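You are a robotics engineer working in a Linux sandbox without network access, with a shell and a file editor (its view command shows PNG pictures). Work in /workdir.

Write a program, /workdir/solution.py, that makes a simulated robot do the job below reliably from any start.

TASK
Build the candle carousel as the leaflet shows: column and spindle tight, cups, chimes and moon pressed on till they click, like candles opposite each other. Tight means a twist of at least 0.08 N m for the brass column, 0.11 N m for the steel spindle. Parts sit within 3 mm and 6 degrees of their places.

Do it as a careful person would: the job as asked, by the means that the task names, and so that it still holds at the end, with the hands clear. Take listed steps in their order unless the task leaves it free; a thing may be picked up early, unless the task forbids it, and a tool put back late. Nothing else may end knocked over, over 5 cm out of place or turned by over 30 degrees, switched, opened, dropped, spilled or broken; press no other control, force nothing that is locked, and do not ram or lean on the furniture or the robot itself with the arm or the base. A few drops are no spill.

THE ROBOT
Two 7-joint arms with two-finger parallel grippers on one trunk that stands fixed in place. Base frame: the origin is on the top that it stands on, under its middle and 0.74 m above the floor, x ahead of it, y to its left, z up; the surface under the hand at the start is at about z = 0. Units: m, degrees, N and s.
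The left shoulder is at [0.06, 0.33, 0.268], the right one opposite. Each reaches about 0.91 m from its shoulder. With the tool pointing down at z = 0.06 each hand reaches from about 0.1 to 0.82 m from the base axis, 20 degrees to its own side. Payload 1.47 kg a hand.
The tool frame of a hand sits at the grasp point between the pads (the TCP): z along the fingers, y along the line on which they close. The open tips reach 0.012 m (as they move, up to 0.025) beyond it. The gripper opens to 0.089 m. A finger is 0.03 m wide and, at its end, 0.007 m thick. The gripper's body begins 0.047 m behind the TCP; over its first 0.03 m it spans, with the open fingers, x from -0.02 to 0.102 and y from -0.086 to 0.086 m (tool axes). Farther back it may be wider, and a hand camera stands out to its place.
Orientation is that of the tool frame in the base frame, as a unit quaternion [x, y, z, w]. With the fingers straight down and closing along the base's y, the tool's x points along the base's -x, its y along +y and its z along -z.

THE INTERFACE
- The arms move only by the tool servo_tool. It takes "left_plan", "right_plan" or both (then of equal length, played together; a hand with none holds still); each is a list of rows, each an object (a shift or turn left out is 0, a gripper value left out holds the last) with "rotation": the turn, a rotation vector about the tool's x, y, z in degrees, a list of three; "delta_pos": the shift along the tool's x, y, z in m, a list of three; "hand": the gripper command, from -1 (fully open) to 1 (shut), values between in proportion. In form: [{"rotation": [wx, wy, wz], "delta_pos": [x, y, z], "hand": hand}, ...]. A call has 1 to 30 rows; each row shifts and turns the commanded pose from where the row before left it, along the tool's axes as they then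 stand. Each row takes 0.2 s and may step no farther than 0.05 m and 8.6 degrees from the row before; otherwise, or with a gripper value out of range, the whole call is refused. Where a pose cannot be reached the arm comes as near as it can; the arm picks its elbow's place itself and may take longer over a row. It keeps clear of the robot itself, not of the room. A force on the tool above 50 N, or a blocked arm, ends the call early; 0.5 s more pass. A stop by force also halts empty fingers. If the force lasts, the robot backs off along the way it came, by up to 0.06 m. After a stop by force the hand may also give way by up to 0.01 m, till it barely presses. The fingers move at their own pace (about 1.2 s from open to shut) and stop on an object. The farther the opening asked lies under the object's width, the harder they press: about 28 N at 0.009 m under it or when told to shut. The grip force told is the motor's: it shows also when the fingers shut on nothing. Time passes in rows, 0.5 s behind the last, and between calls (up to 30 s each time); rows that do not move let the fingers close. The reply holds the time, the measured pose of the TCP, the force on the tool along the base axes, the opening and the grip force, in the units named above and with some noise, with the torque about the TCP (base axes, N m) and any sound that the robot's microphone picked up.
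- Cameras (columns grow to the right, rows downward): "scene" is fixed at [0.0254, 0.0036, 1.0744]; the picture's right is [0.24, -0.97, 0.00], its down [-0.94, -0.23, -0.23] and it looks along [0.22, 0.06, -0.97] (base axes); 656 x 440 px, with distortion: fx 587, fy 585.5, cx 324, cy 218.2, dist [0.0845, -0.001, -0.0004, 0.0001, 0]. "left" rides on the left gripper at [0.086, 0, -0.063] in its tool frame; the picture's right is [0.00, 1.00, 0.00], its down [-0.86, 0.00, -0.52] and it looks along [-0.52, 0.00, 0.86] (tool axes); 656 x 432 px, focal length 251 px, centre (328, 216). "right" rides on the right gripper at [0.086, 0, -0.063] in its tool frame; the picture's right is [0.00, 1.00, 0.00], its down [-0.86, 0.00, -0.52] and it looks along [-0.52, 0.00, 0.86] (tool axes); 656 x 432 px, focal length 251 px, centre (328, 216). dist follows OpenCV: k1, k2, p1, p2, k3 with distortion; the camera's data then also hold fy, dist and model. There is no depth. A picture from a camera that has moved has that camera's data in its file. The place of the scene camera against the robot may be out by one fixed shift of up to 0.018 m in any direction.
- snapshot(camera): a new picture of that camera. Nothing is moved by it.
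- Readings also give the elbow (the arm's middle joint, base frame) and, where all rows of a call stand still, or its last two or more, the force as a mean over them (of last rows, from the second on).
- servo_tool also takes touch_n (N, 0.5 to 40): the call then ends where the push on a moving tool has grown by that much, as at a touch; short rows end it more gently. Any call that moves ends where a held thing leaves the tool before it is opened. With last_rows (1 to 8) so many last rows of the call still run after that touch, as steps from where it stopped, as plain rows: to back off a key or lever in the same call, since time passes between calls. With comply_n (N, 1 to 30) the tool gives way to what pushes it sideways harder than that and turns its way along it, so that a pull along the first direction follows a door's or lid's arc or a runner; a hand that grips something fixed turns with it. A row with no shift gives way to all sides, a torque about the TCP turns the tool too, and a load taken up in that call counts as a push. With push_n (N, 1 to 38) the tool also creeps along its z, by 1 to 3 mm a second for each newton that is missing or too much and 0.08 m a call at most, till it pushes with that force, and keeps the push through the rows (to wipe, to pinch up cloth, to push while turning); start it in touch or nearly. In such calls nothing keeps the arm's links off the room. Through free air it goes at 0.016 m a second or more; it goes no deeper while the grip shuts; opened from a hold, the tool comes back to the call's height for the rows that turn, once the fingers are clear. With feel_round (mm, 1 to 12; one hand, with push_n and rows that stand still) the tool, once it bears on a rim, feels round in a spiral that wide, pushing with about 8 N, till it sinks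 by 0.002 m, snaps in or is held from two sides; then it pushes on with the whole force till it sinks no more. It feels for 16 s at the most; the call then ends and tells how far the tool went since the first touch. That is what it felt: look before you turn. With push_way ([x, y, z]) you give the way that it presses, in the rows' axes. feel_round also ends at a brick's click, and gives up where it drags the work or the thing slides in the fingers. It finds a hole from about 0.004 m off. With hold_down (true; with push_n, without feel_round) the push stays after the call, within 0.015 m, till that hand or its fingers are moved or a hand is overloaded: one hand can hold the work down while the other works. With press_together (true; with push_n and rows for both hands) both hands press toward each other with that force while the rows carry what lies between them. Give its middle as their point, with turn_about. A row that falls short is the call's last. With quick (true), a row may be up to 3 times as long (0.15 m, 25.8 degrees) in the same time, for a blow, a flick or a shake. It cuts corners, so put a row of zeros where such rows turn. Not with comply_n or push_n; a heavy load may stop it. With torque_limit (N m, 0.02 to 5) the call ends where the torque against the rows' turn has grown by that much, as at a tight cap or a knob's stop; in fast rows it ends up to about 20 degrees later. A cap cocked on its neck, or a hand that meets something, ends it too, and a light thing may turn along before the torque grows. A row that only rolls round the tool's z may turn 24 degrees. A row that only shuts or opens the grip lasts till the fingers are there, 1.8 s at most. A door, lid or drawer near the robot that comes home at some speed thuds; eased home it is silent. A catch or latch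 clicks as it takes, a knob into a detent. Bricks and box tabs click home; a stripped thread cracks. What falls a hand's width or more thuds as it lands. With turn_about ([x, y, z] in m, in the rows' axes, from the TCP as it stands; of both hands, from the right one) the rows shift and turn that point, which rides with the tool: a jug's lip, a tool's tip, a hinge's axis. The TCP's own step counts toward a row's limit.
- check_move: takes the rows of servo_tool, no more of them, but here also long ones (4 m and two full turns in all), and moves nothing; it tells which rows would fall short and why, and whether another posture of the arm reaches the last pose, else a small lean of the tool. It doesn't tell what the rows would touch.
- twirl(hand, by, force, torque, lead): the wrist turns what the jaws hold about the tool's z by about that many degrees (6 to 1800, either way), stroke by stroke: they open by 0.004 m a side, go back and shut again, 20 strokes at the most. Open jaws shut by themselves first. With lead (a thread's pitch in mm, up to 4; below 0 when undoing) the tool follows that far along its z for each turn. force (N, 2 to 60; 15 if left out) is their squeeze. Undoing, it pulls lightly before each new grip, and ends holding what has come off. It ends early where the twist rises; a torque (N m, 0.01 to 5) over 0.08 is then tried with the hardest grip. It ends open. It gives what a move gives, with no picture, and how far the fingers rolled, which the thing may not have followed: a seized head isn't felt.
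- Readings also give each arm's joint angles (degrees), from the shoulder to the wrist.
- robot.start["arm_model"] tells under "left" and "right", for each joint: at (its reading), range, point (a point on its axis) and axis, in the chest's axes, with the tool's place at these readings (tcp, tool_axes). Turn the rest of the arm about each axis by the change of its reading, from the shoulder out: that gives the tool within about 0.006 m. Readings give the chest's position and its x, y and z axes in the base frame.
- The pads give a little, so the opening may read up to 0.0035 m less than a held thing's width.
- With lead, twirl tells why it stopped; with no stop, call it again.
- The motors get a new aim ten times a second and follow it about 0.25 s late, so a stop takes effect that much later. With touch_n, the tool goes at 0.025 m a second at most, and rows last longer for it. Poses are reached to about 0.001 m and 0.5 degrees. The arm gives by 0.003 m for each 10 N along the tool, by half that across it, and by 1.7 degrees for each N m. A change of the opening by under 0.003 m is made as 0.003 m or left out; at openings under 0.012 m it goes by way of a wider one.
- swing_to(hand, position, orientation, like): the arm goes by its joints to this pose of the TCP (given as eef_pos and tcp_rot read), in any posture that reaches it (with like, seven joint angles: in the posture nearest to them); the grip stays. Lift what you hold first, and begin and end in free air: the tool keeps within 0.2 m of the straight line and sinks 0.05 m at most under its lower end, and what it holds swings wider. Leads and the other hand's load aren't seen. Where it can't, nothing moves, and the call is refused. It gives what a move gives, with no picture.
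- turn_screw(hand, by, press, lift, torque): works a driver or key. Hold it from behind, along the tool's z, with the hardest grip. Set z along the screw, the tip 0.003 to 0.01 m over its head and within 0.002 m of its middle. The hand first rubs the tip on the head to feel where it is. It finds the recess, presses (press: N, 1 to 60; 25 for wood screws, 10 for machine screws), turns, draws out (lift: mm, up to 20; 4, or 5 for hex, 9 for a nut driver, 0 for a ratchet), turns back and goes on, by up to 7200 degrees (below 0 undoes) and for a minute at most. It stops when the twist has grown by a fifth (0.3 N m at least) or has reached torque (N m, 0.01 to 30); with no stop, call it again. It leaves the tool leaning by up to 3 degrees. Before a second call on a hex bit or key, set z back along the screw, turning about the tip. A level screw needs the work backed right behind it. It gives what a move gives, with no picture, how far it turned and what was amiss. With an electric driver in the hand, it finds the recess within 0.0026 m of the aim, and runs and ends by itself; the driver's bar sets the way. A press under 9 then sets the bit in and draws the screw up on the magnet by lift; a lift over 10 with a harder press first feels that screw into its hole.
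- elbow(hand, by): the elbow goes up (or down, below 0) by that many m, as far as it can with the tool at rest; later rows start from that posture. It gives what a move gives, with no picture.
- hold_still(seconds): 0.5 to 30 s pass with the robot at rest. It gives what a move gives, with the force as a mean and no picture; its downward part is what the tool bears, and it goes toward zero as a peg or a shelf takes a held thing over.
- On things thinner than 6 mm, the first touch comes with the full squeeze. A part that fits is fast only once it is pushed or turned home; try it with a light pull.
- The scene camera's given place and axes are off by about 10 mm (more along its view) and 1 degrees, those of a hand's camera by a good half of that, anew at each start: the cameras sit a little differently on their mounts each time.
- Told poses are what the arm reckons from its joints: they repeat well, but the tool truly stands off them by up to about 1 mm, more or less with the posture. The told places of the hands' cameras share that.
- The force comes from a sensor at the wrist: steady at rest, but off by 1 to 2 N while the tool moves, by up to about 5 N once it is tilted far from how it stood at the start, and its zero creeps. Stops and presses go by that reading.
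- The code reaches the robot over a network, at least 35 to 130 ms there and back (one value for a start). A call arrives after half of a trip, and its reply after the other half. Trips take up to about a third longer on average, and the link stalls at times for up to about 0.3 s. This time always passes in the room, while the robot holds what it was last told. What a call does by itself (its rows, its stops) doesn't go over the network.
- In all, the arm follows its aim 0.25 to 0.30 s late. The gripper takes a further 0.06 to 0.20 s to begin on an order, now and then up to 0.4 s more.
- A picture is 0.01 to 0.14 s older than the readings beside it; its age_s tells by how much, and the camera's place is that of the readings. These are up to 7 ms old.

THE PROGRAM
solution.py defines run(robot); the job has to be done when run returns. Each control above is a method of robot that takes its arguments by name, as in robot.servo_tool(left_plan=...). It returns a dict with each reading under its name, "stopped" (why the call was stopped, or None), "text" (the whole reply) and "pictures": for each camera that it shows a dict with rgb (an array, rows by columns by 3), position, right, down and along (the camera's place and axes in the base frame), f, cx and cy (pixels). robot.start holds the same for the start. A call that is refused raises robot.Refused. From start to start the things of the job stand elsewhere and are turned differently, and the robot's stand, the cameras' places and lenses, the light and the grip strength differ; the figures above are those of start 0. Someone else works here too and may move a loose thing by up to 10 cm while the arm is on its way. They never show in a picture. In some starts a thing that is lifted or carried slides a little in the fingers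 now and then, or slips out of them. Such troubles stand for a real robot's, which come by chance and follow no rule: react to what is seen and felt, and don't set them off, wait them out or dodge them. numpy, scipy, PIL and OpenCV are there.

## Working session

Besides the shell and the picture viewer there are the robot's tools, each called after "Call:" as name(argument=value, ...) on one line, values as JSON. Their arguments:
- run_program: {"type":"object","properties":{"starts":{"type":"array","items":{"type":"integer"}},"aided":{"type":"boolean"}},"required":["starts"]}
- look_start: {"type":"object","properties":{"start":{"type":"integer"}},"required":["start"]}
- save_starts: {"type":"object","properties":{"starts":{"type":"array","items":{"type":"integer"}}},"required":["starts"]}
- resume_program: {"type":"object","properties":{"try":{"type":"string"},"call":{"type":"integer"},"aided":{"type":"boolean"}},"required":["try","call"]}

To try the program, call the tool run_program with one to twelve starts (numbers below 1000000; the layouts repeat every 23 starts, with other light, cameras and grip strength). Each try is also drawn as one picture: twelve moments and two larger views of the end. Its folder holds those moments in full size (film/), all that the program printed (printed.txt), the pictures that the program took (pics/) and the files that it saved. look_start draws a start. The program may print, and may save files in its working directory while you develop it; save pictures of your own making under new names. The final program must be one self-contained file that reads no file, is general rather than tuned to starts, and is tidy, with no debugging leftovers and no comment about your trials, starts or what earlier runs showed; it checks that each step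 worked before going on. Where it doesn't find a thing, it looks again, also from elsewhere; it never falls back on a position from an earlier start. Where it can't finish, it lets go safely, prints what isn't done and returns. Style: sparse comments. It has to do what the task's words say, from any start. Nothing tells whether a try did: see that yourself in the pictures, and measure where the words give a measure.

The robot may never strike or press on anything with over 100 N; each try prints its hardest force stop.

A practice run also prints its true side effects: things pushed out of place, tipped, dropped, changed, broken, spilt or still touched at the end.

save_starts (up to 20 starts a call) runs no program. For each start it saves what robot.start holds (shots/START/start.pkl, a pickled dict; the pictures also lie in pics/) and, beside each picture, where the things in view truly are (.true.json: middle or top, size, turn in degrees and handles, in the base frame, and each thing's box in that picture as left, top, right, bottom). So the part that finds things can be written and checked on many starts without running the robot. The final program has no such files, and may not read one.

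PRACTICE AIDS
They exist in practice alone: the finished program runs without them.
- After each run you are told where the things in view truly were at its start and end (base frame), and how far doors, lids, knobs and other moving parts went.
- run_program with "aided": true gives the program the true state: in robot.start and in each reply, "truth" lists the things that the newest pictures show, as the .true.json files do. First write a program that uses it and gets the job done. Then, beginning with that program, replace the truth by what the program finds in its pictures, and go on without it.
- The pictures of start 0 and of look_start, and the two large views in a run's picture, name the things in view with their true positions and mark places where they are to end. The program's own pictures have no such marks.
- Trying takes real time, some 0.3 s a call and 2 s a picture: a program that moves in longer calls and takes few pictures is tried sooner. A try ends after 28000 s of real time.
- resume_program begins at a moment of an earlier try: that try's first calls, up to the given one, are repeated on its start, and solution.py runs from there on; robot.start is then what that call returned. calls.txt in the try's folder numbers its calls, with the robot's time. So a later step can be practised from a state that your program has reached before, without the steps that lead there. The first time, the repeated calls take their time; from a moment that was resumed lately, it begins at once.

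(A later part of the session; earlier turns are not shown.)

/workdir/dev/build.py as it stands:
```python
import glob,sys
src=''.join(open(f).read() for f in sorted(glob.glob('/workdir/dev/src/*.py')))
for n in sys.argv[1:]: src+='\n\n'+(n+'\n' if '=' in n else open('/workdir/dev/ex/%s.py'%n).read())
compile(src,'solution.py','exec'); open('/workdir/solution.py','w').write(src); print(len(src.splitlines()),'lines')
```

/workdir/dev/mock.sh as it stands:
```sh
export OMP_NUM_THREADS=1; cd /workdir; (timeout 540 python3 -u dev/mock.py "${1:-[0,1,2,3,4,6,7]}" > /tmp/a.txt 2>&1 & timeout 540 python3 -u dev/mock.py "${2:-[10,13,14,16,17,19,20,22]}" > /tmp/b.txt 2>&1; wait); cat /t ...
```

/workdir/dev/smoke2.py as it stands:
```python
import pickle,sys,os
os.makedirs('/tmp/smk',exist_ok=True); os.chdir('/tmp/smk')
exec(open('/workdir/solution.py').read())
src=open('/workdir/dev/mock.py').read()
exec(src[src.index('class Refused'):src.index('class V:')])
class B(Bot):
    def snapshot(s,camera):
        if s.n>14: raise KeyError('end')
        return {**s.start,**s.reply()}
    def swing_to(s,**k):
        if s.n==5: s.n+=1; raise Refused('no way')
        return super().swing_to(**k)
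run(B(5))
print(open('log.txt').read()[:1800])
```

```bash
cd /workdir && grep -h 'grasp \[' dev/keep/logs/* runs/03[45]*/log.txt 2>/dev/null | grep -E 'w4.8' | sort | uniq -c | head -20; ls dev/keep/logs | head -60; cat dev/mock.py
```

```text
      2 #139 t281 < pick grasp [-41.   0.  13.] w4.8 fam None lean 30 
      2 #146 t281 < pick grasp [41.  0. 13.] w4.8 fam None lean 1 
      2 #158 t310 < pick grasp [41.  0. 13.] w4.8 fam None lean 1 
      2 #183 t346 < pick grasp [-41.   0.  13.] w4.8 fam None lean 0 
034_45.txt
034_47.txt
034_48.txt
034_51.txt
035_start56.txt
035_start57.txt
035_start58.txt
035_start59.txt
035_start60.txt
035_start61.txt
035_start62.txt
035_start66.txt
035_start70.txt
035_start74.txt
035_start89.txt
035_start97.txt
exec(open('/workdir/dev/lib.py').read())
class Refused(Exception): pass
class Bot:
    Refused=Refused
    def __init__(s,k):
        s.start=pickle.load(open('/workdir/shots/%d/start.pkl'%k,'rb')); s.t=0; s.n=0
        s.arm={h:Arm(s.start['arm_model'][h],shift(*s.start['chest position'])) for h in HANDS}
        s.q={h:np.array(s.start[h+'_joint angles'],float) for h in HANDS}; s.o={h:WIDE for h in HANDS}; s.aim={h:s.arm[h].pose(s.q[h])[0] for h in HANDS}; s.width=0
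    def reply(s):
        r={'stopped':None,'text':''}; s.n+=1
        for h in HANDS:
            T=s.arm[h].pose(s.q[h])[0]
            r.update({h+'_joint angles':s.q[h],h+'_opening':s.o[h],h+'_tcp_rot':Rotation.from_matrix(T[:3,:3]).as_quat(),h+'_eef_pos':T[:3,3],h+'_moment':np.zeros(3),h+'_contact_force':np.zeros(3)})
        return r
    def swing_to(s,hand,position,like,orientation):
        s.t+=0.8+np.abs(s.q[hand]-like).max()/45; s.q[hand]=np.array(like); s.aim[hand]=s.arm[hand].pose(s.q[hand])[0]; return s.reply()
    def snapshot(s,camera): s.t+=0.8; return s.reply()
    def servo_tool(s,left_plan=None,right_plan=None,**k):
        h='left' if left_plan else 'right'; s.t+=0.5
        for row in left_plan or right_plan:
            s.t+=0.2
            if 'hand' in row: s.o[h]=max((1-row['hand'])/2*WIDE,s.width if row['hand']==1 else 0); s.t+=1
            s.aim[h]=s.aim[h]@twist(np.r_[row.get('delta_pos',[0,0,0]),np.radians(row.get('rotation',[0,0,0]))])
            q,ok=s.arm[h].solve(s.aim[h],s.q[h][None]); s.q[h]=q[0]
            if not ok[0] or s.arm[h].room(q[0])<0: s.bad=getattr(s,'bad',0)+1
        return s.reply()
class V:
    def __init__(s,h): s.e=apply(h.T,h.camera[:3,3]); s.error=Pose(); s.screens=[]
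    def eye(s): return s.e
    def likeness(s,*a): return 0.5
def _snap(h): h.cell.call('snapshot',camera=h.name); return V(h)
Hand.snap=_snap
fit=lambda *a,**k:None; Body.carrier=None
rating=lambda *a,**k:(0.8,1)
_close=Hand.close_on
def close_on(h,part,g): h.cell.robot.width=g.width; _close(h,part,g)
Hand.close_on=close_on
VERB=len(sys.argv)>2
class M(Cell):
    def survey(s):
        parts,boards,leaf,wall=pickle.load(open('/workdir/dev/v/det%d.pkl'%s.k,'rb'))
        if VERB or 1:
            n=[len(list(s.scan(h,SURVEY,0.27))) for h in (s.hands['right'],s.hands['left'])]; s.out=['survey%s'%n]
        s.wall=side_wall(wall-0.012); s.leaflet=easel(leaf,213); s.back=back_wall(leaf[0,3]+0.185); s.clutter=[]
        s.boards=[Body(Solid([block((-145, 145), (-120, 120), (0, 18))], 12),T) for T in boards]
        s.parts=[Part(k,T) for k,T in parts]; s.base=s.parts[0]
        if s.k==13: s.parts=[p for p in s.parts if p.T[1,3]>-0.5]
        for kind in s.missing():
            if kind=='spindle': s.parts.append(Part(kind,moved(s.loose('column')[0].T,(0.065,0,0))))
            elif kind=='vane': s.parts.append(Part(kind,upright((0.018,-0.204,0.003),40)@turn(EX,90)))
            else: s.parts.append(Part(kind,upright((0.407,0.434,0.004) if s.k==16 else (0.465,0.216,0.004))))
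    def inspect(s,part):
        views=s.look_round(part.skin(24),0.12+part.shape.radius,2,[part])
        if len(views)<2: s.out.append('views%d'%len(views))
        return part,views
    def look(s,hand,*a,**k):
        v=super().look(hand,*a,**k)
        if v is None and s.base: s.out.append('nolook(%s)'%hand.name[0])
        return v
    def hand_over(s,g):
        super().hand_over(g); s.out.append('HO%s'%(g.other.held.T[:3,3]*100).round().astype(int))
        if VERB: print('   handover',g.other.held.T[:3,3],g.grasp.centre,g.other.grasp.family)
        return g.other
    def insert(s,hand,host,seat,offsets):
        hand.line(host.T@seat@inv(hand.grip)); sp=Space(hand,[hand.held]).tool(hand.T,hand.grasp.loose)
        s.out.append('%s/%s'%(hand.held.kind[:3],hand.name[0])+(str(hand.grasp.family[0]) if hand.held.kind in('vane','bar') else '')+('(%.1f)'%(sp*1000) if sp<0.001 else ''))
        if VERB: print(hand.held.kind,hand.name,hand.grasp.family,'q',hand.q.round(),'spare %.1f'%(sp*1000),'t %.0f cpu %.0f'%(s.robot.t,time.process_time()))
        return True
    def bites(s,hand,axis):
        hand.zero=np.array([0,0,5.]); return super().bites(hand,axis)
    def screw(s,hand,part,axis):
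        hand.roll(hand.free_roll(-1)); a=hand.free_roll(1); s.out.append('roll%.0f'%a); hand.roll(a)
    def drag(s,hand,part,way):
        tool=way.poses[3]; by=way.poses[4][:3,3]-tool[:3,3]; super().drag(hand,part,way); part.T=moved(part.T,by); s.out.append('DRAG(%s %s tilt %.0f)'%(hand.name[0],(by*1000).round(),tilt_of(tool@inv(DOWN))))
    def set_down(s,hand):
        p=hand.held; super().set_down(hand); p.T=moved(p.T,-hovering(p.shape,p.T[None],s.floor)[0]*EZ); s.out.append('DOWN(%s tilt %.0f)'%((p.middle()*100).round(),tilt_of(p.T)))
for k in eval(sys.argv[1]):
    c=M(Bot(k)); c.k=k; t=time.process_time()
    try: c.build()
    except Trouble as e: print('GAVE UP',e)
    print(k,' '.join(c.out),'BAD%d'%c.robot.bad if hasattr(c.robot,'bad') else '','| t %.0f calls %d cpu %.0f'%(c.robot.t,c.robot.n,time.process_time()-t))
```

```bash
cd /workdir && bash dev/mock.sh "[0,20,13]" "[10,1,4]"; python3 dev/build.py pk dbg "CAP=5400" "MOST=14"; python3 dev/smoke2.py 2>&1 | tail -3
```

```text
      1 Trouble: the vane has to be laid down anew.
      1 0 bar/r0 .. hub/r HO[ 38 -21  13] van/l0 van/r1 van/r0(0.4) van/r1(0.3) DOWN([ 26. -20.   3.] tilt 89) HO[ 37 -20  13] van/l1(0.3) HO[ 29 -21  11] moo/l  | t 1284 calls 814 cpu 26
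      1 Trouble: the bar has to be laid down anew.
      1 20 DOWN([20. -6.  1.] tilt 0) bar/r0 .. hub/r van/r2 HO[ 29 -20  19] van/l1 van/r0(0.4) van/r0(0.4) HO[ 38 -21  26] van/l0(0.4) HO[ 37 -22  24] moo/l  | t 1295 calls 813 cpu 28
      1 13 HO[ 38 -21  13] bar/l2 .. hub/r van/r0 van/r1 van/r0(0.4) van/r0(0.4) HO[ 38 -21  18] van/l0(0.4) HO[ 37 -22  16] moo/l  | t 1179 calls 759 cpu 26
      1 10 bar/r0 .. hub/r van/r2 van/r3 van/r1(0.3) van/r1(0.3) HO[ 37 -20  14] van/l1(0.3) HO[ 37 -21  11] moo/l  | t 1166 calls 754 cpu 21
      1 Trouble: the vane has to be laid down anew.
      1 1 bar/r0 .. hub/r van/r1 van/r0 van/r1(0.3) van/r0(0.4) DOWN([ 34. -22.   3.] tilt 105) HO[ 38 -21  13] van/l0(0.4) HO[ 37 -22  12] moo/l  | t 1210 calls 771 cpu 22
      1 4 bar/r3 .. hub/r van/r0 HO[ 38 -21  13] van/l0 van/r0(0.4) van/r0(0.4) van/r1(0.3) HO[ 37 -22  12] moo/l  | t 1187 calls 752 cpu 22
2599 lines
#11 t0   . swing r [ 330.7 -235.7  215.6] F [0. 0. 0.] Mz 0.00 o 88.7 q [ 19 -37   0 151   0  65 119] off 0
#12 t0   . snap right
#13 t0   . swing r [ 304.3 -270.   215.6] F [0. 0. 0.] Mz 0.00 o 88.7 q [-40 -63  41 153  36  84 15
```

Call:
run_program(starts=[63,64,65,67,68,69,71,72,82,112,120,105], aided=true)

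```text
start 63: the program ran to its end; ended at 1726 s after 1102 calls; force stops 0; side effects: none; picture: runs/036_start63/film.png
truly, at the start (base frame, m): carousel base middle [0.362, -0.086, 0.013], turned -86.0 degrees; purple spell candle middle [0.255, 0.266, 0.054], turned -90.0 degrees; white spell candle middle [0.325, 0.266, 0.054], turned -90.0 degrees; purple spell candle middle [0.395, 0.266, 0.054], turned -90.0 degrees; white spell candle middle [0.465, 0.266, 0.054], turned -90.0 degrees; bell bar middle [0.173, -0.276, 0.01], turned 58.0 degrees; rotor hub middle [0.47, -0.222, 0.027], turned 14.0 degrees; rotor vane middle [0.233, -0.393, 0.014], turned 16.0 degrees; rotor vane middle [0.487, -0.345, 0.014], turned -174.0 degrees; rotor vane middle [0.418, -0.423, 0.02], turned -90.0 degrees; rotor vane middle [0.476, -0.423, 0.02], turned -90.0 degrees; candle cup middle [0.255, 0.191, 0.032], turned -90.0 degrees; candle cup middle [0.325, 0.191, 0.032], turned -90.0 degrees; candle cup middle [0.395, 0.191, 0.032], turned -90.0 degrees; candle cup middle [0.465, 0.191, 0.032], turned -90.0 degrees; brass column middle [0.43, 0.111, 0.058], turned -90.0 degrees
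truly, at the end (base frame, m): carousel base middle [0.362, -0.086, 0.013], turned -86.0 degrees; purple spell candle middle [0.323, -0.13, 0.077], turned 172.0 degrees; white spell candle middle [0.319, -0.047, 0.077], turned 8.0 degrees; purple spell candle middle [0.401, -0.043, 0.077], turned -168.0 degrees; white spell candle middle [0.406, -0.125, 0.077], turned -24.0 degrees; bell bar middle [0.362, -0.086, 0.099], turned 3.0 degrees; rotor hub middle [0.362, -0.086, 0.175], turned 20.0 degrees; rotor vane middle [0.318, -0.056, 0.179], turned 146.0 degrees; rotor vane middle [0.377, -0.035, 0.177], turned 74.0 degrees; rotor vane middle [0.381, -0.136, 0.177], turned -70.0 degrees; rotor vane middle [0.416, -0.084, 0.176], turned 2.0 degrees; rotor vane middle [0.321, -0.119, 0.179], turned -142.0 degrees; candle cup middle [0.4, -0.042, 0.028], turned 51.0 degrees; candle cup middle [0.405, -0.124, 0.028], turned 52.0 degrees; candle cup middle [0.318, -0.048, 0.028], turned -122.0 degrees; candle cup middle [0.324, -0.129, 0.028], turned -50.0 degrees
Trouble: the cup slipped out of the fingers.
Trouble: the hub slipped out of the fingers.
Trouble: the vane slipped out of the fingers.
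The carousel is built.
end: unfitted 0 calls 1101 t 1726 wall 2947 cpu 104

start 64: the program ran to its end; ended at 1550 s after 1031 calls; force stops 0; side effects: none; picture: runs/036_start64/film.png
truly, at the start (base frame, m): carousel base middle [0.37, 0.069, 0.013], turned 29.0 degrees; purple spell candle middle [0.24, 0.416, 0.054], turned -86.0 degrees; white spell candle middle [0.31, 0.42, 0.054], turned -86.0 degrees; purple spell candle middle [0.379, 0.425, 0.054], turned -86.0 degrees; white spell candle middle [0.449, 0.429, 0.054], turned -86.0 degrees; bell bar middle [0.25, -0.149, 0.028], turned -90.0 degrees; rotor hub middle [0.419, -0.169, 0.035], turned 60.0 degrees; rotor vane middle [0.295, -0.318, 0.014], turned 49.0 degrees; rotor vane middle [0.134, -0.192, 0.01], turned 30.0 degrees; rotor vane middle [0.36, -0.273, 0.02], turned -90.0 degrees; rotor vane middle [0.418, -0.273, 0.02], turned -90.0 degrees; rotor vane middle [0.476, -0.273, 0.02], turned -90.0 degrees; candle cup middle [0.244, 0.341, 0.032], turned -86.0 degrees; candle cup middle [0.314, 0.345, 0.032], turned -86.0 degrees; candle cup middle [0.384, 0.35, 0.032], turned -86.0 degrees; candle cup middle [0.454, 0.354, 0.032], turned -86.0 degrees
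truly, at the end (base frame, m): carousel base middle [0.369, 0.069, 0.013], turned 29.0 degrees; purple spell candle middle [0.314, 0.084, 0.077], turned 176.0 degrees; white spell candle middle [0.354, 0.013, 0.077], turned -146.0 degrees; purple spell candle middle [0.425, 0.053, 0.077], turned -13.0 degrees; white spell candle middle [0.385, 0.125, 0.077], turned -2.0 degrees; bell bar middle [0.369, 0.069, 0.099], turned -61.0 degrees; rotor hub middle [0.369, 0.069, 0.175], turned 65.0 degrees; rotor vane middle [0.406, 0.108, 0.178], turned 47.0 degrees; rotor vane middle [0.363, 0.016, 0.177], turned -97.0 degrees; rotor vane middle [0.417, 0.046, 0.177], turned -25.0 degrees; rotor vane middle [0.343, 0.115, 0.178], turned 119.0 degrees; rotor vane middle [0.317, 0.059, 0.177], turned -169.0 degrees; candle cup middle [0.385, 0.125, 0.028], turned 20.0 degrees; candle cup middle [0.425, 0.053, 0.028], turned -149.0 degrees; candle cup middle [0.354, 0.013, 0.028], turned 29.0 degrees; candle cup middle [0.313, 0.085, 0.028], turned -177.0 degrees
Trouble: the column slipped out of the fingers.
The carousel is built.
end: unfitted 0 calls 1026 t 1550 wall 2709 cpu 101

start 65: the program ran to its end; ended at 1862 s after 1251 calls; force stops 0; side effects: none; picture: runs/036_start65/film.png
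truly, at the start (base frame, m): carousel base middle [0.303, -0.001, 0.013], turned 117.0 degrees; purple spell candle middle [0.254, 0.372, 0.054], turned -91.0 degrees; white spell candle middle [0.324, 0.37, 0.054], turned -91.0 degrees; purple spell candle middle [0.394, 0.368, 0.054], turned -91.0 degrees; white spell candle middle [0.464, 0.367, 0.054], turned -91.0 degrees; bell bar middle [0.168, -0.223, 0.01], turned 41.0 degrees; rotor hub middle [0.474, -0.203, 0.035], turned 7.0 degrees; rotor vane middle [0.208, -0.362, 0.014], turned -10.0 degrees; rotor vane middle [0.302, -0.323, 0.02], turned -90.0 degrees; rotor vane middle [0.36, -0.323, 0.02], turned -90.0 degrees; rotor vane middle [0.418, -0.323, 0.02], turned -90.0 degrees; rotor vane middle [0.52, -0.374, 0.006], turned 43.0 degrees; candle cup middle [0.252, 0.297, 0.032], turned -91.0 degrees; candle cup middle [0.322, 0.295, 0.032], turned -91.0 degrees; candle cup middle [0.392, 0.293, 0.032], turned -91.0 degrees; candle cup middle [0.462, 0.292, 0.032], turned -91.0 degrees
truly, at the end (base frame, m): carousel base middle [0.303, -0.001, 0.013], turned 117.0 degrees; purple spell candle middle [0.248, 0.016, 0.077], turned 167.0 degrees; white spell candle middle [0.321, 0.053, 0.077], turned -156.0 degrees; purple spell candle middle [0.358, -0.019, 0.077], turned 175.0 degrees; white spell candle middle [0.285, -0.057, 0.077], turned -168.0 degrees; bell bar middle [0.303, -0.001, 0.099], turned -63.0 degrees; rotor hub middle [0.303, -0.001, 0.175], turned 17.0 degrees; rotor vane middle [0.357, -0.003, 0.176], turned -1.0 degrees; rotor vane middle [0.321, 0.049, 0.178], turned 71.0 degrees; rotor vane middle [0.259, -0.032, 0.178], turned -145.0 degrees; rotor vane middle [0.318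, -0.053, 0.176], turned -73.0 degrees; rotor vane middle [0.261, 0.031, 0.179], turned 143.0 degrees; candle cup middle [0.358, -0.019, 0.028], turned 55.0 degrees; candle cup middle [0.248, 0.017, 0.028], turned 174.0 degrees; candle cup middle [0.285, -0.056, 0.028], turned 170.0 degrees; candle cup middle [0.321, 0.054, 0.028], turned -130.0 degrees
Trouble: the bar isn't where it was.
Trouble: the vane slipped out of the fingers.
Trouble: the vane slipped out of the fingers.
Trouble: the right hand was stopped: stopped (right hand): the held thing left the tool; the commanded pose is now the measured one.
The carousel is built.
end: unfitted 0 calls 1239 t 1862 wall 3257 cpu 144

start 67: the program ran to its end; ended at 1918 s after 1231 calls; force stops 0; side effects: none; picture: runs/036_start67/film.png
truly, at the start (base frame, m): carousel base middle [0.357, 0.057, 0.013], turned 175.0 degrees; purple spell candle middle [0.201, 0.413, 0.054], turned -90.0 degrees; white spell candle middle [0.271, 0.414, 0.054], turned -90.0 degrees; purple spell candle middle [0.341, 0.414, 0.054], turned -90.0 degrees; white spell candle middle [0.411, 0.414, 0.054], turned -90.0 degrees; bell bar middle [0.119, -0.129, 0.01], turned -29.0 degrees; rotor hub middle [0.355, -0.134, 0.035], turned -90.0 degrees; rotor vane middle [0.017, -0.185, 0.01], turned 168.0 degrees; rotor vane middle [0.11, -0.181, 0.01], turned 167.0 degrees; rotor vane middle [0.31, -0.273, 0.02], turned -90.0 degrees; rotor vane middle [0.368, -0.273, 0.02], turned -90.0 degrees; rotor vane middle [0.426, -0.273, 0.02], turned -90.0 degrees; candle cup middle [0.201, 0.338, 0.032], turned -90.0 degrees; candle cup middle [0.271, 0.339, 0.032], turned -90.0 degrees; candle cup middle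 [0.341, 0.339, 0.032], turned -90.0 degrees; candle cup middle [0.411, 0.339, 0.032], turned -90.0 degrees
truly, at the end (base frame, m): carousel base middle [0.357, 0.058, 0.013], turned 175.0 degrees; purple spell candle middle [0.313, 0.02, 0.077], turned 144.0 degrees; white spell candle middle [0.394, 0.013, 0.077], turned -153.0 degrees; purple spell candle middle [0.401, 0.095, 0.077], turned -1.0 degrees; white spell candle middle [0.319, 0.102, 0.077], turned -64.0 degrees; bell bar middle [0.357, 0.058, 0.099], turned -6.0 degrees; rotor hub middle [0.357, 0.057, 0.175], turned -102.0 degrees; rotor vane middle [0.352, 0.11, 0.179], turned 96.0 degrees; rotor vane middle [0.406, 0.079, 0.177], turned 24.0 degrees; rotor vane middle [0.331, 0.011, 0.177], turned -120.0 degrees; rotor vane middle [0.393, 0.018, 0.176], turned -48.0 degrees; rotor vane middle [0.305, 0.068, 0.179], turned 168.0 degrees; candle cup middle [0.312, 0.02, 0.028], turned 157.0 degrees; candle cup middle [0.394, 0.013, 0.028], turned -167.0 degrees; candle cup middle [0.401, 0.095, 0.028], turned -25.0 degrees; candle cup middle [0.319, 0.102, 0.028], turned 135.0 degrees
Trouble: the chime slipped out of the fingers.
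Trouble: the chime slipped out of the fingers.
Trouble: the fingers met something on their way to the vane.
Trouble: the right hand was stopped: stopped in row 10 (right hand): the arm was blocked (arm near the robot's body); the commanded pose is now the measured one.
The carousel is built.
end: unfitted 0 calls 1210 t 1918 wall 3279 cpu 125

start 68: the program ran to its end; ended at 1508 s after 1030 calls; force stops 0; side effects: none; picture: runs/036_start68/film.png
truly, at the start (base frame, m): carousel base middle [0.329, 0.044, 0.013], turned 178.0 degrees; purple spell candle middle [0.255, 0.366, 0.054], turned -90.0 degrees; white spell candle middle [0.325, 0.366, 0.054], turned -90.0 degrees; purple spell candle middle [0.395, 0.366, 0.054], turned -90.0 degrees; white spell candle middle [0.465, 0.366, 0.054], turned -90.0 degrees; bell bar middle [0.194, -0.137, 0.021], turned 132.0 degrees; rotor hub middle [0.452, -0.146, 0.035], turned 123.0 degrees; rotor vane middle [0.221, -0.297, 0.014], turned -50.0 degrees; rotor vane middle [0.302, -0.323, 0.02], turned -90.0 degrees; rotor vane middle [0.36, -0.323, 0.02], turned -90.0 degrees; rotor vane middle [0.418, -0.323, 0.02], turned -90.0 degrees; rotor vane middle [0.476, -0.323, 0.02], turned -90.0 degrees; candle cup middle [0.255, 0.291, 0.032], turned -90.0 degrees; candle cup middle [0.325, 0.291, 0.032], turned -90.0 degrees; candle cup middle [0.395, 0.291, 0.032], turned -90.0 degrees; candle cup middle [0.465, 0.291, 0.032], turned -90.0 degrees
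truly, at the end (base frame, m): carousel base middle [0.329, 0.044, 0.013], turned 178.0 degrees; purple spell candle middle [0.371, 0.084, 0.077], turned 3.0 degrees; white spell candle middle [0.289, 0.086, 0.077], turned -121.0 degrees; purple spell candle middle [0.287, 0.004, 0.077], turned -25.0 degrees; white spell candle middle [0.369, 0.001, 0.077], turned 19.0 degrees; bell bar middle [0.329, 0.044, 0.099], turned -2.0 degrees; rotor hub middle [0.329, 0.043, 0.175], turned 137.0 degrees; rotor vane middle [0.366, 0.082, 0.178], turned 47.0 degrees; rotor vane middle [0.323, -0.01, 0.177], turned -97.0 degrees; rotor vane middle [0.277, 0.033, 0.177], turned -169.0 degrees; rotor vane middle [0.304, 0.09, 0.178], turned 119.0 degrees; rotor vane middle [0.377, 0.021, 0.177], turned -25.0 degrees; candle cup middle [0.287, 0.004, 0.028], turned -59.0 degrees; candle cup middle [0.289, 0.086, 0.028], turned 16.0 degrees; candle cup middle [0.369, 0.001, 0.028], turned 166.0 degrees; candle cup middle [0.371, 0.083, 0.028], turned -55.0 degrees
Trouble: the right hand fell short of its aim.
The carousel is built.
end: unfitted 0 calls 1015 t 1508 wall 2575 cpu 88

start 69: the program ran to its end; ended at 1920 s after 1252 calls; force stops 0; side effects: none; picture: runs/036_start69/film.png
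truly, at the start (base frame, m): carousel base middle [0.259, 0.071, 0.013], turned -34.0 degrees; white spell candle middle [0.275, 0.416, 0.054], turned -90.0 degrees; purple spell candle middle [0.345, 0.416, 0.054], turned -90.0 degrees; white spell candle middle [0.415, 0.416, 0.054], turned -90.0 degrees; bell bar middle [0.172, -0.118, 0.028], turned 103.0 degrees; rotor hub middle [0.359, -0.094, 0.035], turned -27.0 degrees; rotor vane middle [0.071, -0.189, 0.01], turned -135.0 degrees; rotor vane middle [0.252, -0.273, 0.02], turned -90.0 degrees; rotor vane middle [0.31, -0.273, 0.02], turned -90.0 degrees; rotor vane middle [0.368, -0.273, 0.02], turned -90.0 degrees; rotor vane middle [0.468, -0.305, 0.01], turned -113.0 degrees; candle cup middle [0.275, 0.341, 0.032], turned -90.0 degrees; candle cup middle [0.345, 0.341, 0.032], turned -90.0 degrees; candle cup middle [0.415, 0.341, 0.032], turned -90.0 degrees; brass column middle [0.38, 0.261, 0.058], turned -90.0 degrees; steel spindle middle [0.27, 0.261, 0.044], turned -90.0 degrees
truly, at the end (base frame, m): carousel base middle [0.259, 0.071, 0.013], turned -34.0 degrees; purple spell candle middle [0.27, 0.014, 0.077], turned -180.0 degrees; white spell candle middle [0.316, 0.082, 0.077], turned -21.0 degrees; purple spell candle middle [0.247, 0.128, 0.077], turned 179.0 degrees; white spell candle middle [0.202, 0.059, 0.077], turned -156.0 degrees; bell bar middle [0.258, 0.071, 0.099], turned 55.0 degrees; rotor hub middle [0.259, 0.071, 0.175], turned -11.0 degrees; rotor vane middle [0.248, 0.018, 0.177], turned -102.0 degrees; rotor vane middle [0.298, 0.107, 0.177], turned 43.0 degrees; rotor vane middle [0.206, 0.064, 0.179], turned -173.0 degrees; rotor vane middle [0.305,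 0.044, 0.176], turned -29.0 degrees; rotor vane middle [0.237, 0.119, 0.179], turned 115.0 degrees; candle cup middle [0.247, 0.128, 0.028], turned 15.0 degrees; candle cup middle [0.27, 0.014, 0.028], turned 35.0 degrees; candle cup middle [0.315, 0.082, 0.028], turned -32.0 degrees; candle cup middle [0.202, 0.059, 0.028], turned 160.0 degrees
Trouble: the cup slipped out of the fingers.
Trouble: the vane slipped out of the fingers.
Trouble: the vane has to be laid down anew.
Trouble: the vane slipped out of the fingers.
The carousel is built.
end: unfitted 0 calls 1237 t 1920 wall 3297 cpu 132

start 71: the program ran to its end; ended at 1570 s after 1060 calls; force stops 0; side effects: none; picture: runs/036_start71/film.png
truly, at the start (base frame, m): carousel base middle [0.335, -0.08, 0.013], turned 13.0 degrees; purple spell candle middle [0.244, 0.282, 0.054], turned -87.0 degrees; white spell candle middle [0.314, 0.285, 0.054], turned -87.0 degrees; purple spell candle middle [0.384, 0.289, 0.054], turned -87.0 degrees; white spell candle middle [0.454, 0.292, 0.054], turned -87.0 degrees; bell bar middle [0.197, -0.24, 0.01], turned 64.0 degrees; rotor hub middle [0.402, -0.253, 0.035], turned 66.0 degrees; rotor vane middle [0.302, -0.423, 0.02], turned -90.0 degrees; rotor vane middle [0.36, -0.423, 0.02], turned -90.0 degrees; rotor vane middle [0.418, -0.423, 0.02], turned -90.0 degrees; rotor vane middle [0.476, -0.423, 0.02], turned -90.0 degrees; candle cup middle [0.248, 0.207, 0.032], turned -87.0 degrees; candle cup middle [0.318, 0.21, 0.032], turned -87.0 degrees; candle cup middle [0.388, 0.214, 0.032], turned -87.0 degrees; candle cup middle [0.458, 0.217, 0.032], turned -87.0 degrees; brass column middle [0.427, 0.136, 0.058],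 turned -87.0 degrees
truly, at the end (base frame, m): carousel base middle [0.335, -0.08, 0.013], turned 13.0 degrees; purple spell candle middle [0.385, -0.111, 0.077], turned -63.0 degrees; white spell candle middle [0.304, -0.129, 0.077], turned -164.0 degrees; purple spell candle middle [0.285, -0.05, 0.077], turned 146.0 degrees; white spell candle middle [0.366, -0.031, 0.077], turned 0.0 degrees; bell bar middle [0.335, -0.08, 0.099], turned 103.0 degrees; rotor hub middle [0.335, -0.08, 0.175], turned 72.0 degrees; rotor vane middle [0.366, -0.037, 0.175], turned 54.0 degrees; rotor vane middle [0.285, -0.097, 0.179], turned -162.0 degrees; rotor vane middle [0.386, -0.096, 0.177], turned -18.0 degrees; rotor vane middle [0.336, -0.133, 0.179], turned -90.0 degrees; rotor vane middle [0.304, -0.037, 0.177], turned 126.0 degrees; candle cup middle [0.304, -0.13, 0.028], turned -170.0 degrees; candle cup middle [0.286, -0.05, 0.028], turned -168.0 degrees; candle cup middle [0.365, -0.031, 0.028], turned 11.0 degrees; candle cup middle [0.384, -0.111, 0.028], turned 0.0 degrees
The carousel is built.
end: unfitted 0 calls 1048 t 1570 wall 2765 cpu 100

start 72: the program ran to its end; ended at 1670 s after 1164 calls; force stops 0; side effects: none; picture: runs/036_start72/film.png
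truly, at the start (base frame, m): carousel base middle [0.333, 0.035, 0.013], turned 100.0 degrees; purple spell candle middle [0.255, 0.366, 0.054], turned -90.0 degrees; white spell candle middle [0.325, 0.366, 0.054], turned -90.0 degrees; purple spell candle middle [0.395, 0.366, 0.054], turned -90.0 degrees; white spell candle middle [0.465, 0.366, 0.054], turned -90.0 degrees; bell bar middle [0.172, -0.204, 0.019], turned 149.0 degrees; rotor hub middle [0.416, -0.167, 0.035], turned 170.0 degrees; rotor vane middle [0.171, -0.332, 0.01], turned -139.0 degrees; rotor vane middle [0.3, -0.31, 0.02], turned -90.0 degrees; rotor vane middle [0.358, -0.309, 0.02], turned -90.0 degrees; rotor vane middle [0.416, -0.308, 0.02], turned -89.0 degrees; rotor vane middle [0.498, -0.32, 0.014], turned 127.0 degrees; candle cup middle [0.255, 0.291, 0.032], turned -90.0 degrees; candle cup middle [0.325, 0.291, 0.032], turned -90.0 degrees; candle cup middle [0.395, 0.291, 0.032], turned -90.0 degrees; candle cup middle [0.465, 0.291, 0.032], turned -90.0 degrees
truly, at the end (base frame, m): carousel base middle [0.333, 0.036, 0.013], turned 99.0 degrees; purple spell candle middle [0.299, -0.012, 0.077], turned 172.0 degrees; white spell candle middle [0.38, 0.001, 0.077], turned -118.0 degrees; purple spell candle middle [0.367, 0.083, 0.077], turned -55.0 degrees; white spell candle middle [0.286, 0.069, 0.077], turned -120.0 degrees; bell bar middle [0.333, 0.035, 0.099], turned -171.0 degrees; rotor hub middle [0.333, 0.035, 0.175], turned -177.0 degrees; rotor vane middle [0.282, 0.049, 0.179], turned 165.0 degrees; rotor vane middle [0.383, 0.054, 0.176], turned 21.0 degrees; rotor vane middle [0.304, -0.009, 0.178], turned -123.0 degrees; rotor vane middle [0.367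, -0.006, 0.176], turned -51.0 degrees; rotor vane middle [0.331, 0.089, 0.178], turned 93.0 degrees; candle cup middle [0.367, 0.083, 0.028], turned 89.0 degrees; candle cup middle [0.299, -0.012, 0.028], turned -149.0 degrees; candle cup middle [0.38, 0.002, 0.028], turned 164.0 degrees; candle cup middle [0.286, 0.069, 0.028], turned -15.0 degrees
Trouble: the vane didn't go in.
Trouble: the right hand fell short of its aim.
Trouble: the vane has to be laid down anew.
The carousel is built.
end: unfitted 0 calls 1151 t 1670 wall 3012 cpu 122

start 82: the program ran to its end; ended at 1603 s after 1073 calls; force stops 0; side effects: none; picture: runs/036_start82/film.png
truly, at the start (base frame, m): carousel base middle [0.351, -0.123, 0.013], turned 6.0 degrees; purple spell candle middle [0.255, 0.216, 0.054], turned -90.0 degrees; white spell candle middle [0.325, 0.216, 0.054], turned -90.0 degrees; purple spell candle middle [0.395, 0.216, 0.054], turned -90.0 degrees; white spell candle middle [0.465, 0.216, 0.054], turned -90.0 degrees; bell bar middle [0.179, -0.369, 0.009], turned 81.0 degrees; rotor hub middle [0.493, -0.474, 0.035], turned 93.0 degrees; rotor vane middle [0.244, -0.473, 0.02], turned -90.0 degrees; rotor vane middle [0.149, -0.496, 0.01], turned -49.0 degrees; rotor vane middle [0.36, -0.473, 0.02], turned -90.0 degrees; rotor vane middle [0.418, -0.473, 0.02], turned -90.0 degrees; rotor vane middle [0.503, -0.405, 0.014], turned 173.0 degrees; candle cup middle [0.255, 0.141, 0.032], turned -90.0 degrees; candle cup middle [0.325, 0.141, 0.032], turned -90.0 degrees; candle cup middle [0.395, 0.141, 0.032], turned -90.0 degrees; candle cup middle [0.465, 0.141, 0.032], turned -90.0 degrees
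truly, at the end (base frame, m): carousel base middle [0.351, -0.123, 0.013], turned 6.0 degrees; purple spell candle middle [0.306, -0.087, 0.077], turned 150.0 degrees; white spell candle middle [0.315, -0.168, 0.077], turned -170.0 degrees; purple spell candle middle [0.397, -0.159, 0.077], turned -51.0 degrees; white spell candle middle [0.387, -0.078, 0.077], turned -11.0 degrees; bell bar middle [0.351, -0.123, 0.099], turned -84.0 degrees; rotor hub middle [0.351, -0.123, 0.175], turned 124.0 degrees; rotor vane middle [0.333, -0.173, 0.177], turned -110.0 degrees; rotor vane middle [0.337, -0.072, 0.178], turned 106.0 degrees; rotor vane middle [0.396, -0.094, 0.177], turned 34.0 degrees; rotor vane middle [0.298, -0.121, 0.178], turned 178.0 degrees; rotor vane middle [0.393, -0.156, 0.177], turned -38.0 degrees; candle cup middle [0.387, -0.078, 0.028], turned -29.0 degrees; candle cup middle [0.306, -0.087, 0.028], turned -139.0 degrees; candle cup middle [0.315, -0.168, 0.028], turned 166.0 degrees; candle cup middle [0.397, -0.159, 0.028], turned 140.0 degrees
The carousel is built.
end: unfitted 0 calls 1071 t 1603 wall 2750 cpu 80

start 112: the program ran to its end; ended at 1690 s after 1125 calls; force stops 0; side effects: none; picture: runs/036_start112/film.png
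truly, at the start (base frame, m): carousel base middle [0.339, -0.151, 0.013], turned 79.0 degrees; purple spell candle middle [0.254, 0.213, 0.054], turned -91.0 degrees; white spell candle middle [0.324, 0.211, 0.054], turned -91.0 degrees; purple spell candle middle [0.394, 0.21, 0.054], turned -91.0 degrees; white spell candle middle [0.464, 0.208, 0.054], turned -91.0 degrees; bell bar middle [0.179, -0.341, 0.01], turned -114.0 degrees; rotor hub middle [0.4, -0.382, 0.035], turned 86.0 degrees; rotor vane middle [0.083, -0.432, 0.01], turned -83.0 degrees; rotor vane middle [0.287, -0.504, 0.018], turned 59.0 degrees; rotor vane middle [0.358, -0.507, 0.018], turned 64.0 degrees; rotor vane middle [0.418, -0.473, 0.02], turned -90.0 degrees; rotor vane middle [0.476, -0.473, 0.02], turned -90.0 degrees; candle cup middle [0.252, 0.138, 0.032], turned -91.0 degrees; candle cup middle [0.322, 0.136, 0.032], turned -91.0 degrees; candle cup middle [0.392, 0.135, 0.032], turned -91.0 degrees; candle cup middle [0.462, 0.133, 0.032], turned -91.0 degrees
truly, at the end (base frame, m): carousel base middle [0.339, -0.151, 0.013], turned 79.0 degrees; purple spell candle middle [0.307, -0.103, 0.077], turned 30.0 degrees; white spell candle middle [0.291, -0.183, 0.077], turned 177.0 degrees; purple spell candle middle [0.372, -0.199, 0.077], turned -116.0 degrees; white spell candle middle [0.387, -0.118, 0.077], turned -122.0 degrees; bell bar middle [0.339, -0.15, 0.099], turned -100.0 degrees; rotor hub middle [0.339, -0.151, 0.175], turned 95.0 degrees; rotor vane middle [0.36, -0.2, 0.177], turned -67.0 degrees; rotor vane middle [0.352, -0.099, 0.178], turned 77.0 degrees; rotor vane middle [0.299, -0.185, 0.178], turned -139.0 degrees; rotor vane middle [0.294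, -0.123, 0.178], turned 149.0 degrees; rotor vane middle [0.392, -0.146, 0.177], turned 5.0 degrees; candle cup middle [0.372, -0.198, 0.028], turned -14.0 degrees; candle cup middle [0.306, -0.103, 0.028], turned -175.0 degrees; candle cup middle [0.387, -0.118, 0.028], turned 26.0 degrees; candle cup middle [0.291, -0.183, 0.028], turned -153.0 degrees
Trouble: the bar has to be laid down anew.
Trouble: the chime slipped out of the fingers.
Trouble: the fingers closed to 0 mm, not on the chime.
Trouble: the hub slipped out of the fingers.
The carousel is built.
end: unfitted 0 calls 1125 t 1690 wall 2850 cpu 94

start 120: the program ran to its end; ended at 1823 s after 1166 calls; force stops 0; side effects: none; picture: runs/036_start120/film.png
truly, at the start (base frame, m): carousel base middle [0.351, -0.058, 0.013], turned -169.0 degrees; purple spell candle middle [0.255, 0.266, 0.054], turned -90.0 degrees; white spell candle middle [0.325, 0.266, 0.054], turned -90.0 degrees; purple spell candle middle [0.395, 0.266, 0.054], turned -90.0 degrees; white spell candle middle [0.465, 0.266, 0.054], turned -90.0 degrees; bell bar middle [0.196, -0.278, 0.009], turned 86.0 degrees; rotor hub middle [0.411, -0.341, 0.035], turned 169.0 degrees; rotor vane middle [0.094, -0.447, 0.01], turned -65.0 degrees; rotor vane middle [0.302, -0.423, 0.02], turned -90.0 degrees; rotor vane middle [0.36, -0.423, 0.02], turned -90.0 degrees; rotor vane middle [0.418, -0.423, 0.02], turned -90.0 degrees; rotor vane middle [0.437, -0.241, 0.014], turned -159.0 degrees; candle cup middle [0.255, 0.191, 0.032], turned -90.0 degrees; candle cup middle [0.325, 0.191, 0.032], turned -90.0 degrees; candle cup middle [0.395, 0.191, 0.032], turned -90.0 degrees; candle cup middle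 [0.465, 0.191, 0.032], turned -90.0 degrees
truly, at the end (base frame, m): carousel base middle [0.351, -0.058, 0.013], turned -169.0 degrees; purple spell candle middle [0.383, -0.01, 0.077], turned -5.0 degrees; white spell candle middle [0.399, -0.09, 0.077], turned -97.0 degrees; purple spell candle middle [0.319, -0.106, 0.077], turned 169.0 degrees; white spell candle middle [0.303, -0.026, 0.077], turned -130.0 degrees; bell bar middle [0.35, -0.058, 0.099], turned 21.0 degrees; rotor hub middle [0.351, -0.058, 0.175], turned -161.0 degrees; rotor vane middle [0.334, -0.008, 0.18], turned 109.0 degrees; rotor vane middle [0.335, -0.109, 0.176], turned -107.0 degrees; rotor vane middle [0.394, -0.027, 0.178], turned 37.0 degrees; rotor vane middle [0.298, -0.059, 0.178], turned -179.0 degrees; rotor vane middle [0.395, -0.089, 0.176], turned -35.0 degrees; candle cup middle [0.319, -0.106, 0.028], turned -151.0 degrees; candle cup middle [0.399, -0.09, 0.028], turned -51.0 degrees; candle cup middle [0.383, -0.009, 0.028], turned -10.0 degrees; candle cup middle [0.302, -0.026, 0.028], turned -8.0 degrees
Trouble: the fingers closed to 0 mm, not on the bar.
Trouble: the bar isn't in the hand as it was.
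Trouble: the bar isn't where it was.
Trouble: the fingers closed to 8 mm, not on the bar.
Not done: the bar isn't midway between the cups.
end: unfitted 0 calls 1162 t 1823 wall 3001 cpu 104

start 105: the program ran to its end; ended at 1550 s after 1008 calls; force stops 0; side effects: none; picture: runs/036_start105/film.png
truly, at the start (base frame, m): carousel base middle [0.351, -0.123, 0.013], turned 6.0 degrees; white spell candle middle [0.325, 0.216, 0.054], turned -90.0 degrees; purple spell candle middle [0.395, 0.216, 0.054], turned -90.0 degrees; white spell candle middle [0.465, 0.216, 0.054], turned -90.0 degrees; bell bar middle [0.179, -0.369, 0.009], turned 81.0 degrees; rotor hub middle [0.493, -0.474, 0.035], turned 93.0 degrees; rotor vane middle [0.244, -0.473, 0.02], turned -90.0 degrees; rotor vane middle [0.149, -0.496, 0.01], turned -49.0 degrees; rotor vane middle [0.36, -0.473, 0.02], turned -90.0 degrees; rotor vane middle [0.418, -0.473, 0.02], turned -90.0 degrees; rotor vane middle [0.503, -0.405, 0.014], turned 173.0 degrees; candle cup middle [0.255, 0.141, 0.032], turned -90.0 degrees; candle cup middle [0.325, 0.141, 0.032], turned -90.0 degrees; candle cup middle [0.395, 0.141, 0.032], turned -90.0 degrees; candle cup middle [0.465, 0.141, 0.032], turned -90.0 degrees; brass column middle [0.43, 0.061, 0.058], turned -90.0 degrees
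truly, at the end (base frame, m): carousel base middle [0.351, -0.123, 0.013], turned 6.0 degrees; purple spell candle middle [0.315, -0.168, 0.077], turned -67.0 degrees; white spell candle middle [0.397, -0.159, 0.077], turned -86.0 degrees; purple spell candle middle [0.387, -0.078, 0.077], turned -23.0 degrees; white spell candle middle [0.306, -0.087, 0.077], turned -65.0 degrees; bell bar middle [0.351, -0.123, 0.099], turned 7.0 degrees; rotor hub middle [0.352, -0.123, 0.175], turned 121.0 degrees; rotor vane middle [0.331, -0.173, 0.177], turned -113.0 degrees; rotor vane middle [0.339, -0.071, 0.178], turned 103.0 degrees; rotor vane middle [0.397, -0.095, 0.178], turned 31.0 degrees; rotor vane middle [0.298, -0.119, 0.178], turned 175.0 degrees; rotor vane middle [0.392, -0.158, 0.177], turned -41.0 degrees; candle cup middle [0.387, -0.078, 0.028], turned -27.0 degrees; candle cup middle [0.315, -0.168, 0.028], turned -55.0 degrees; candle cup middle [0.306, -0.087, 0.028], turned -130.0 degrees; candle cup middle [0.397, -0.159, 0.028], turned -149.0 degrees
The carousel is built.
end: unfitted 0 calls 1008 t 1550 wall 2706 cpu 109
```

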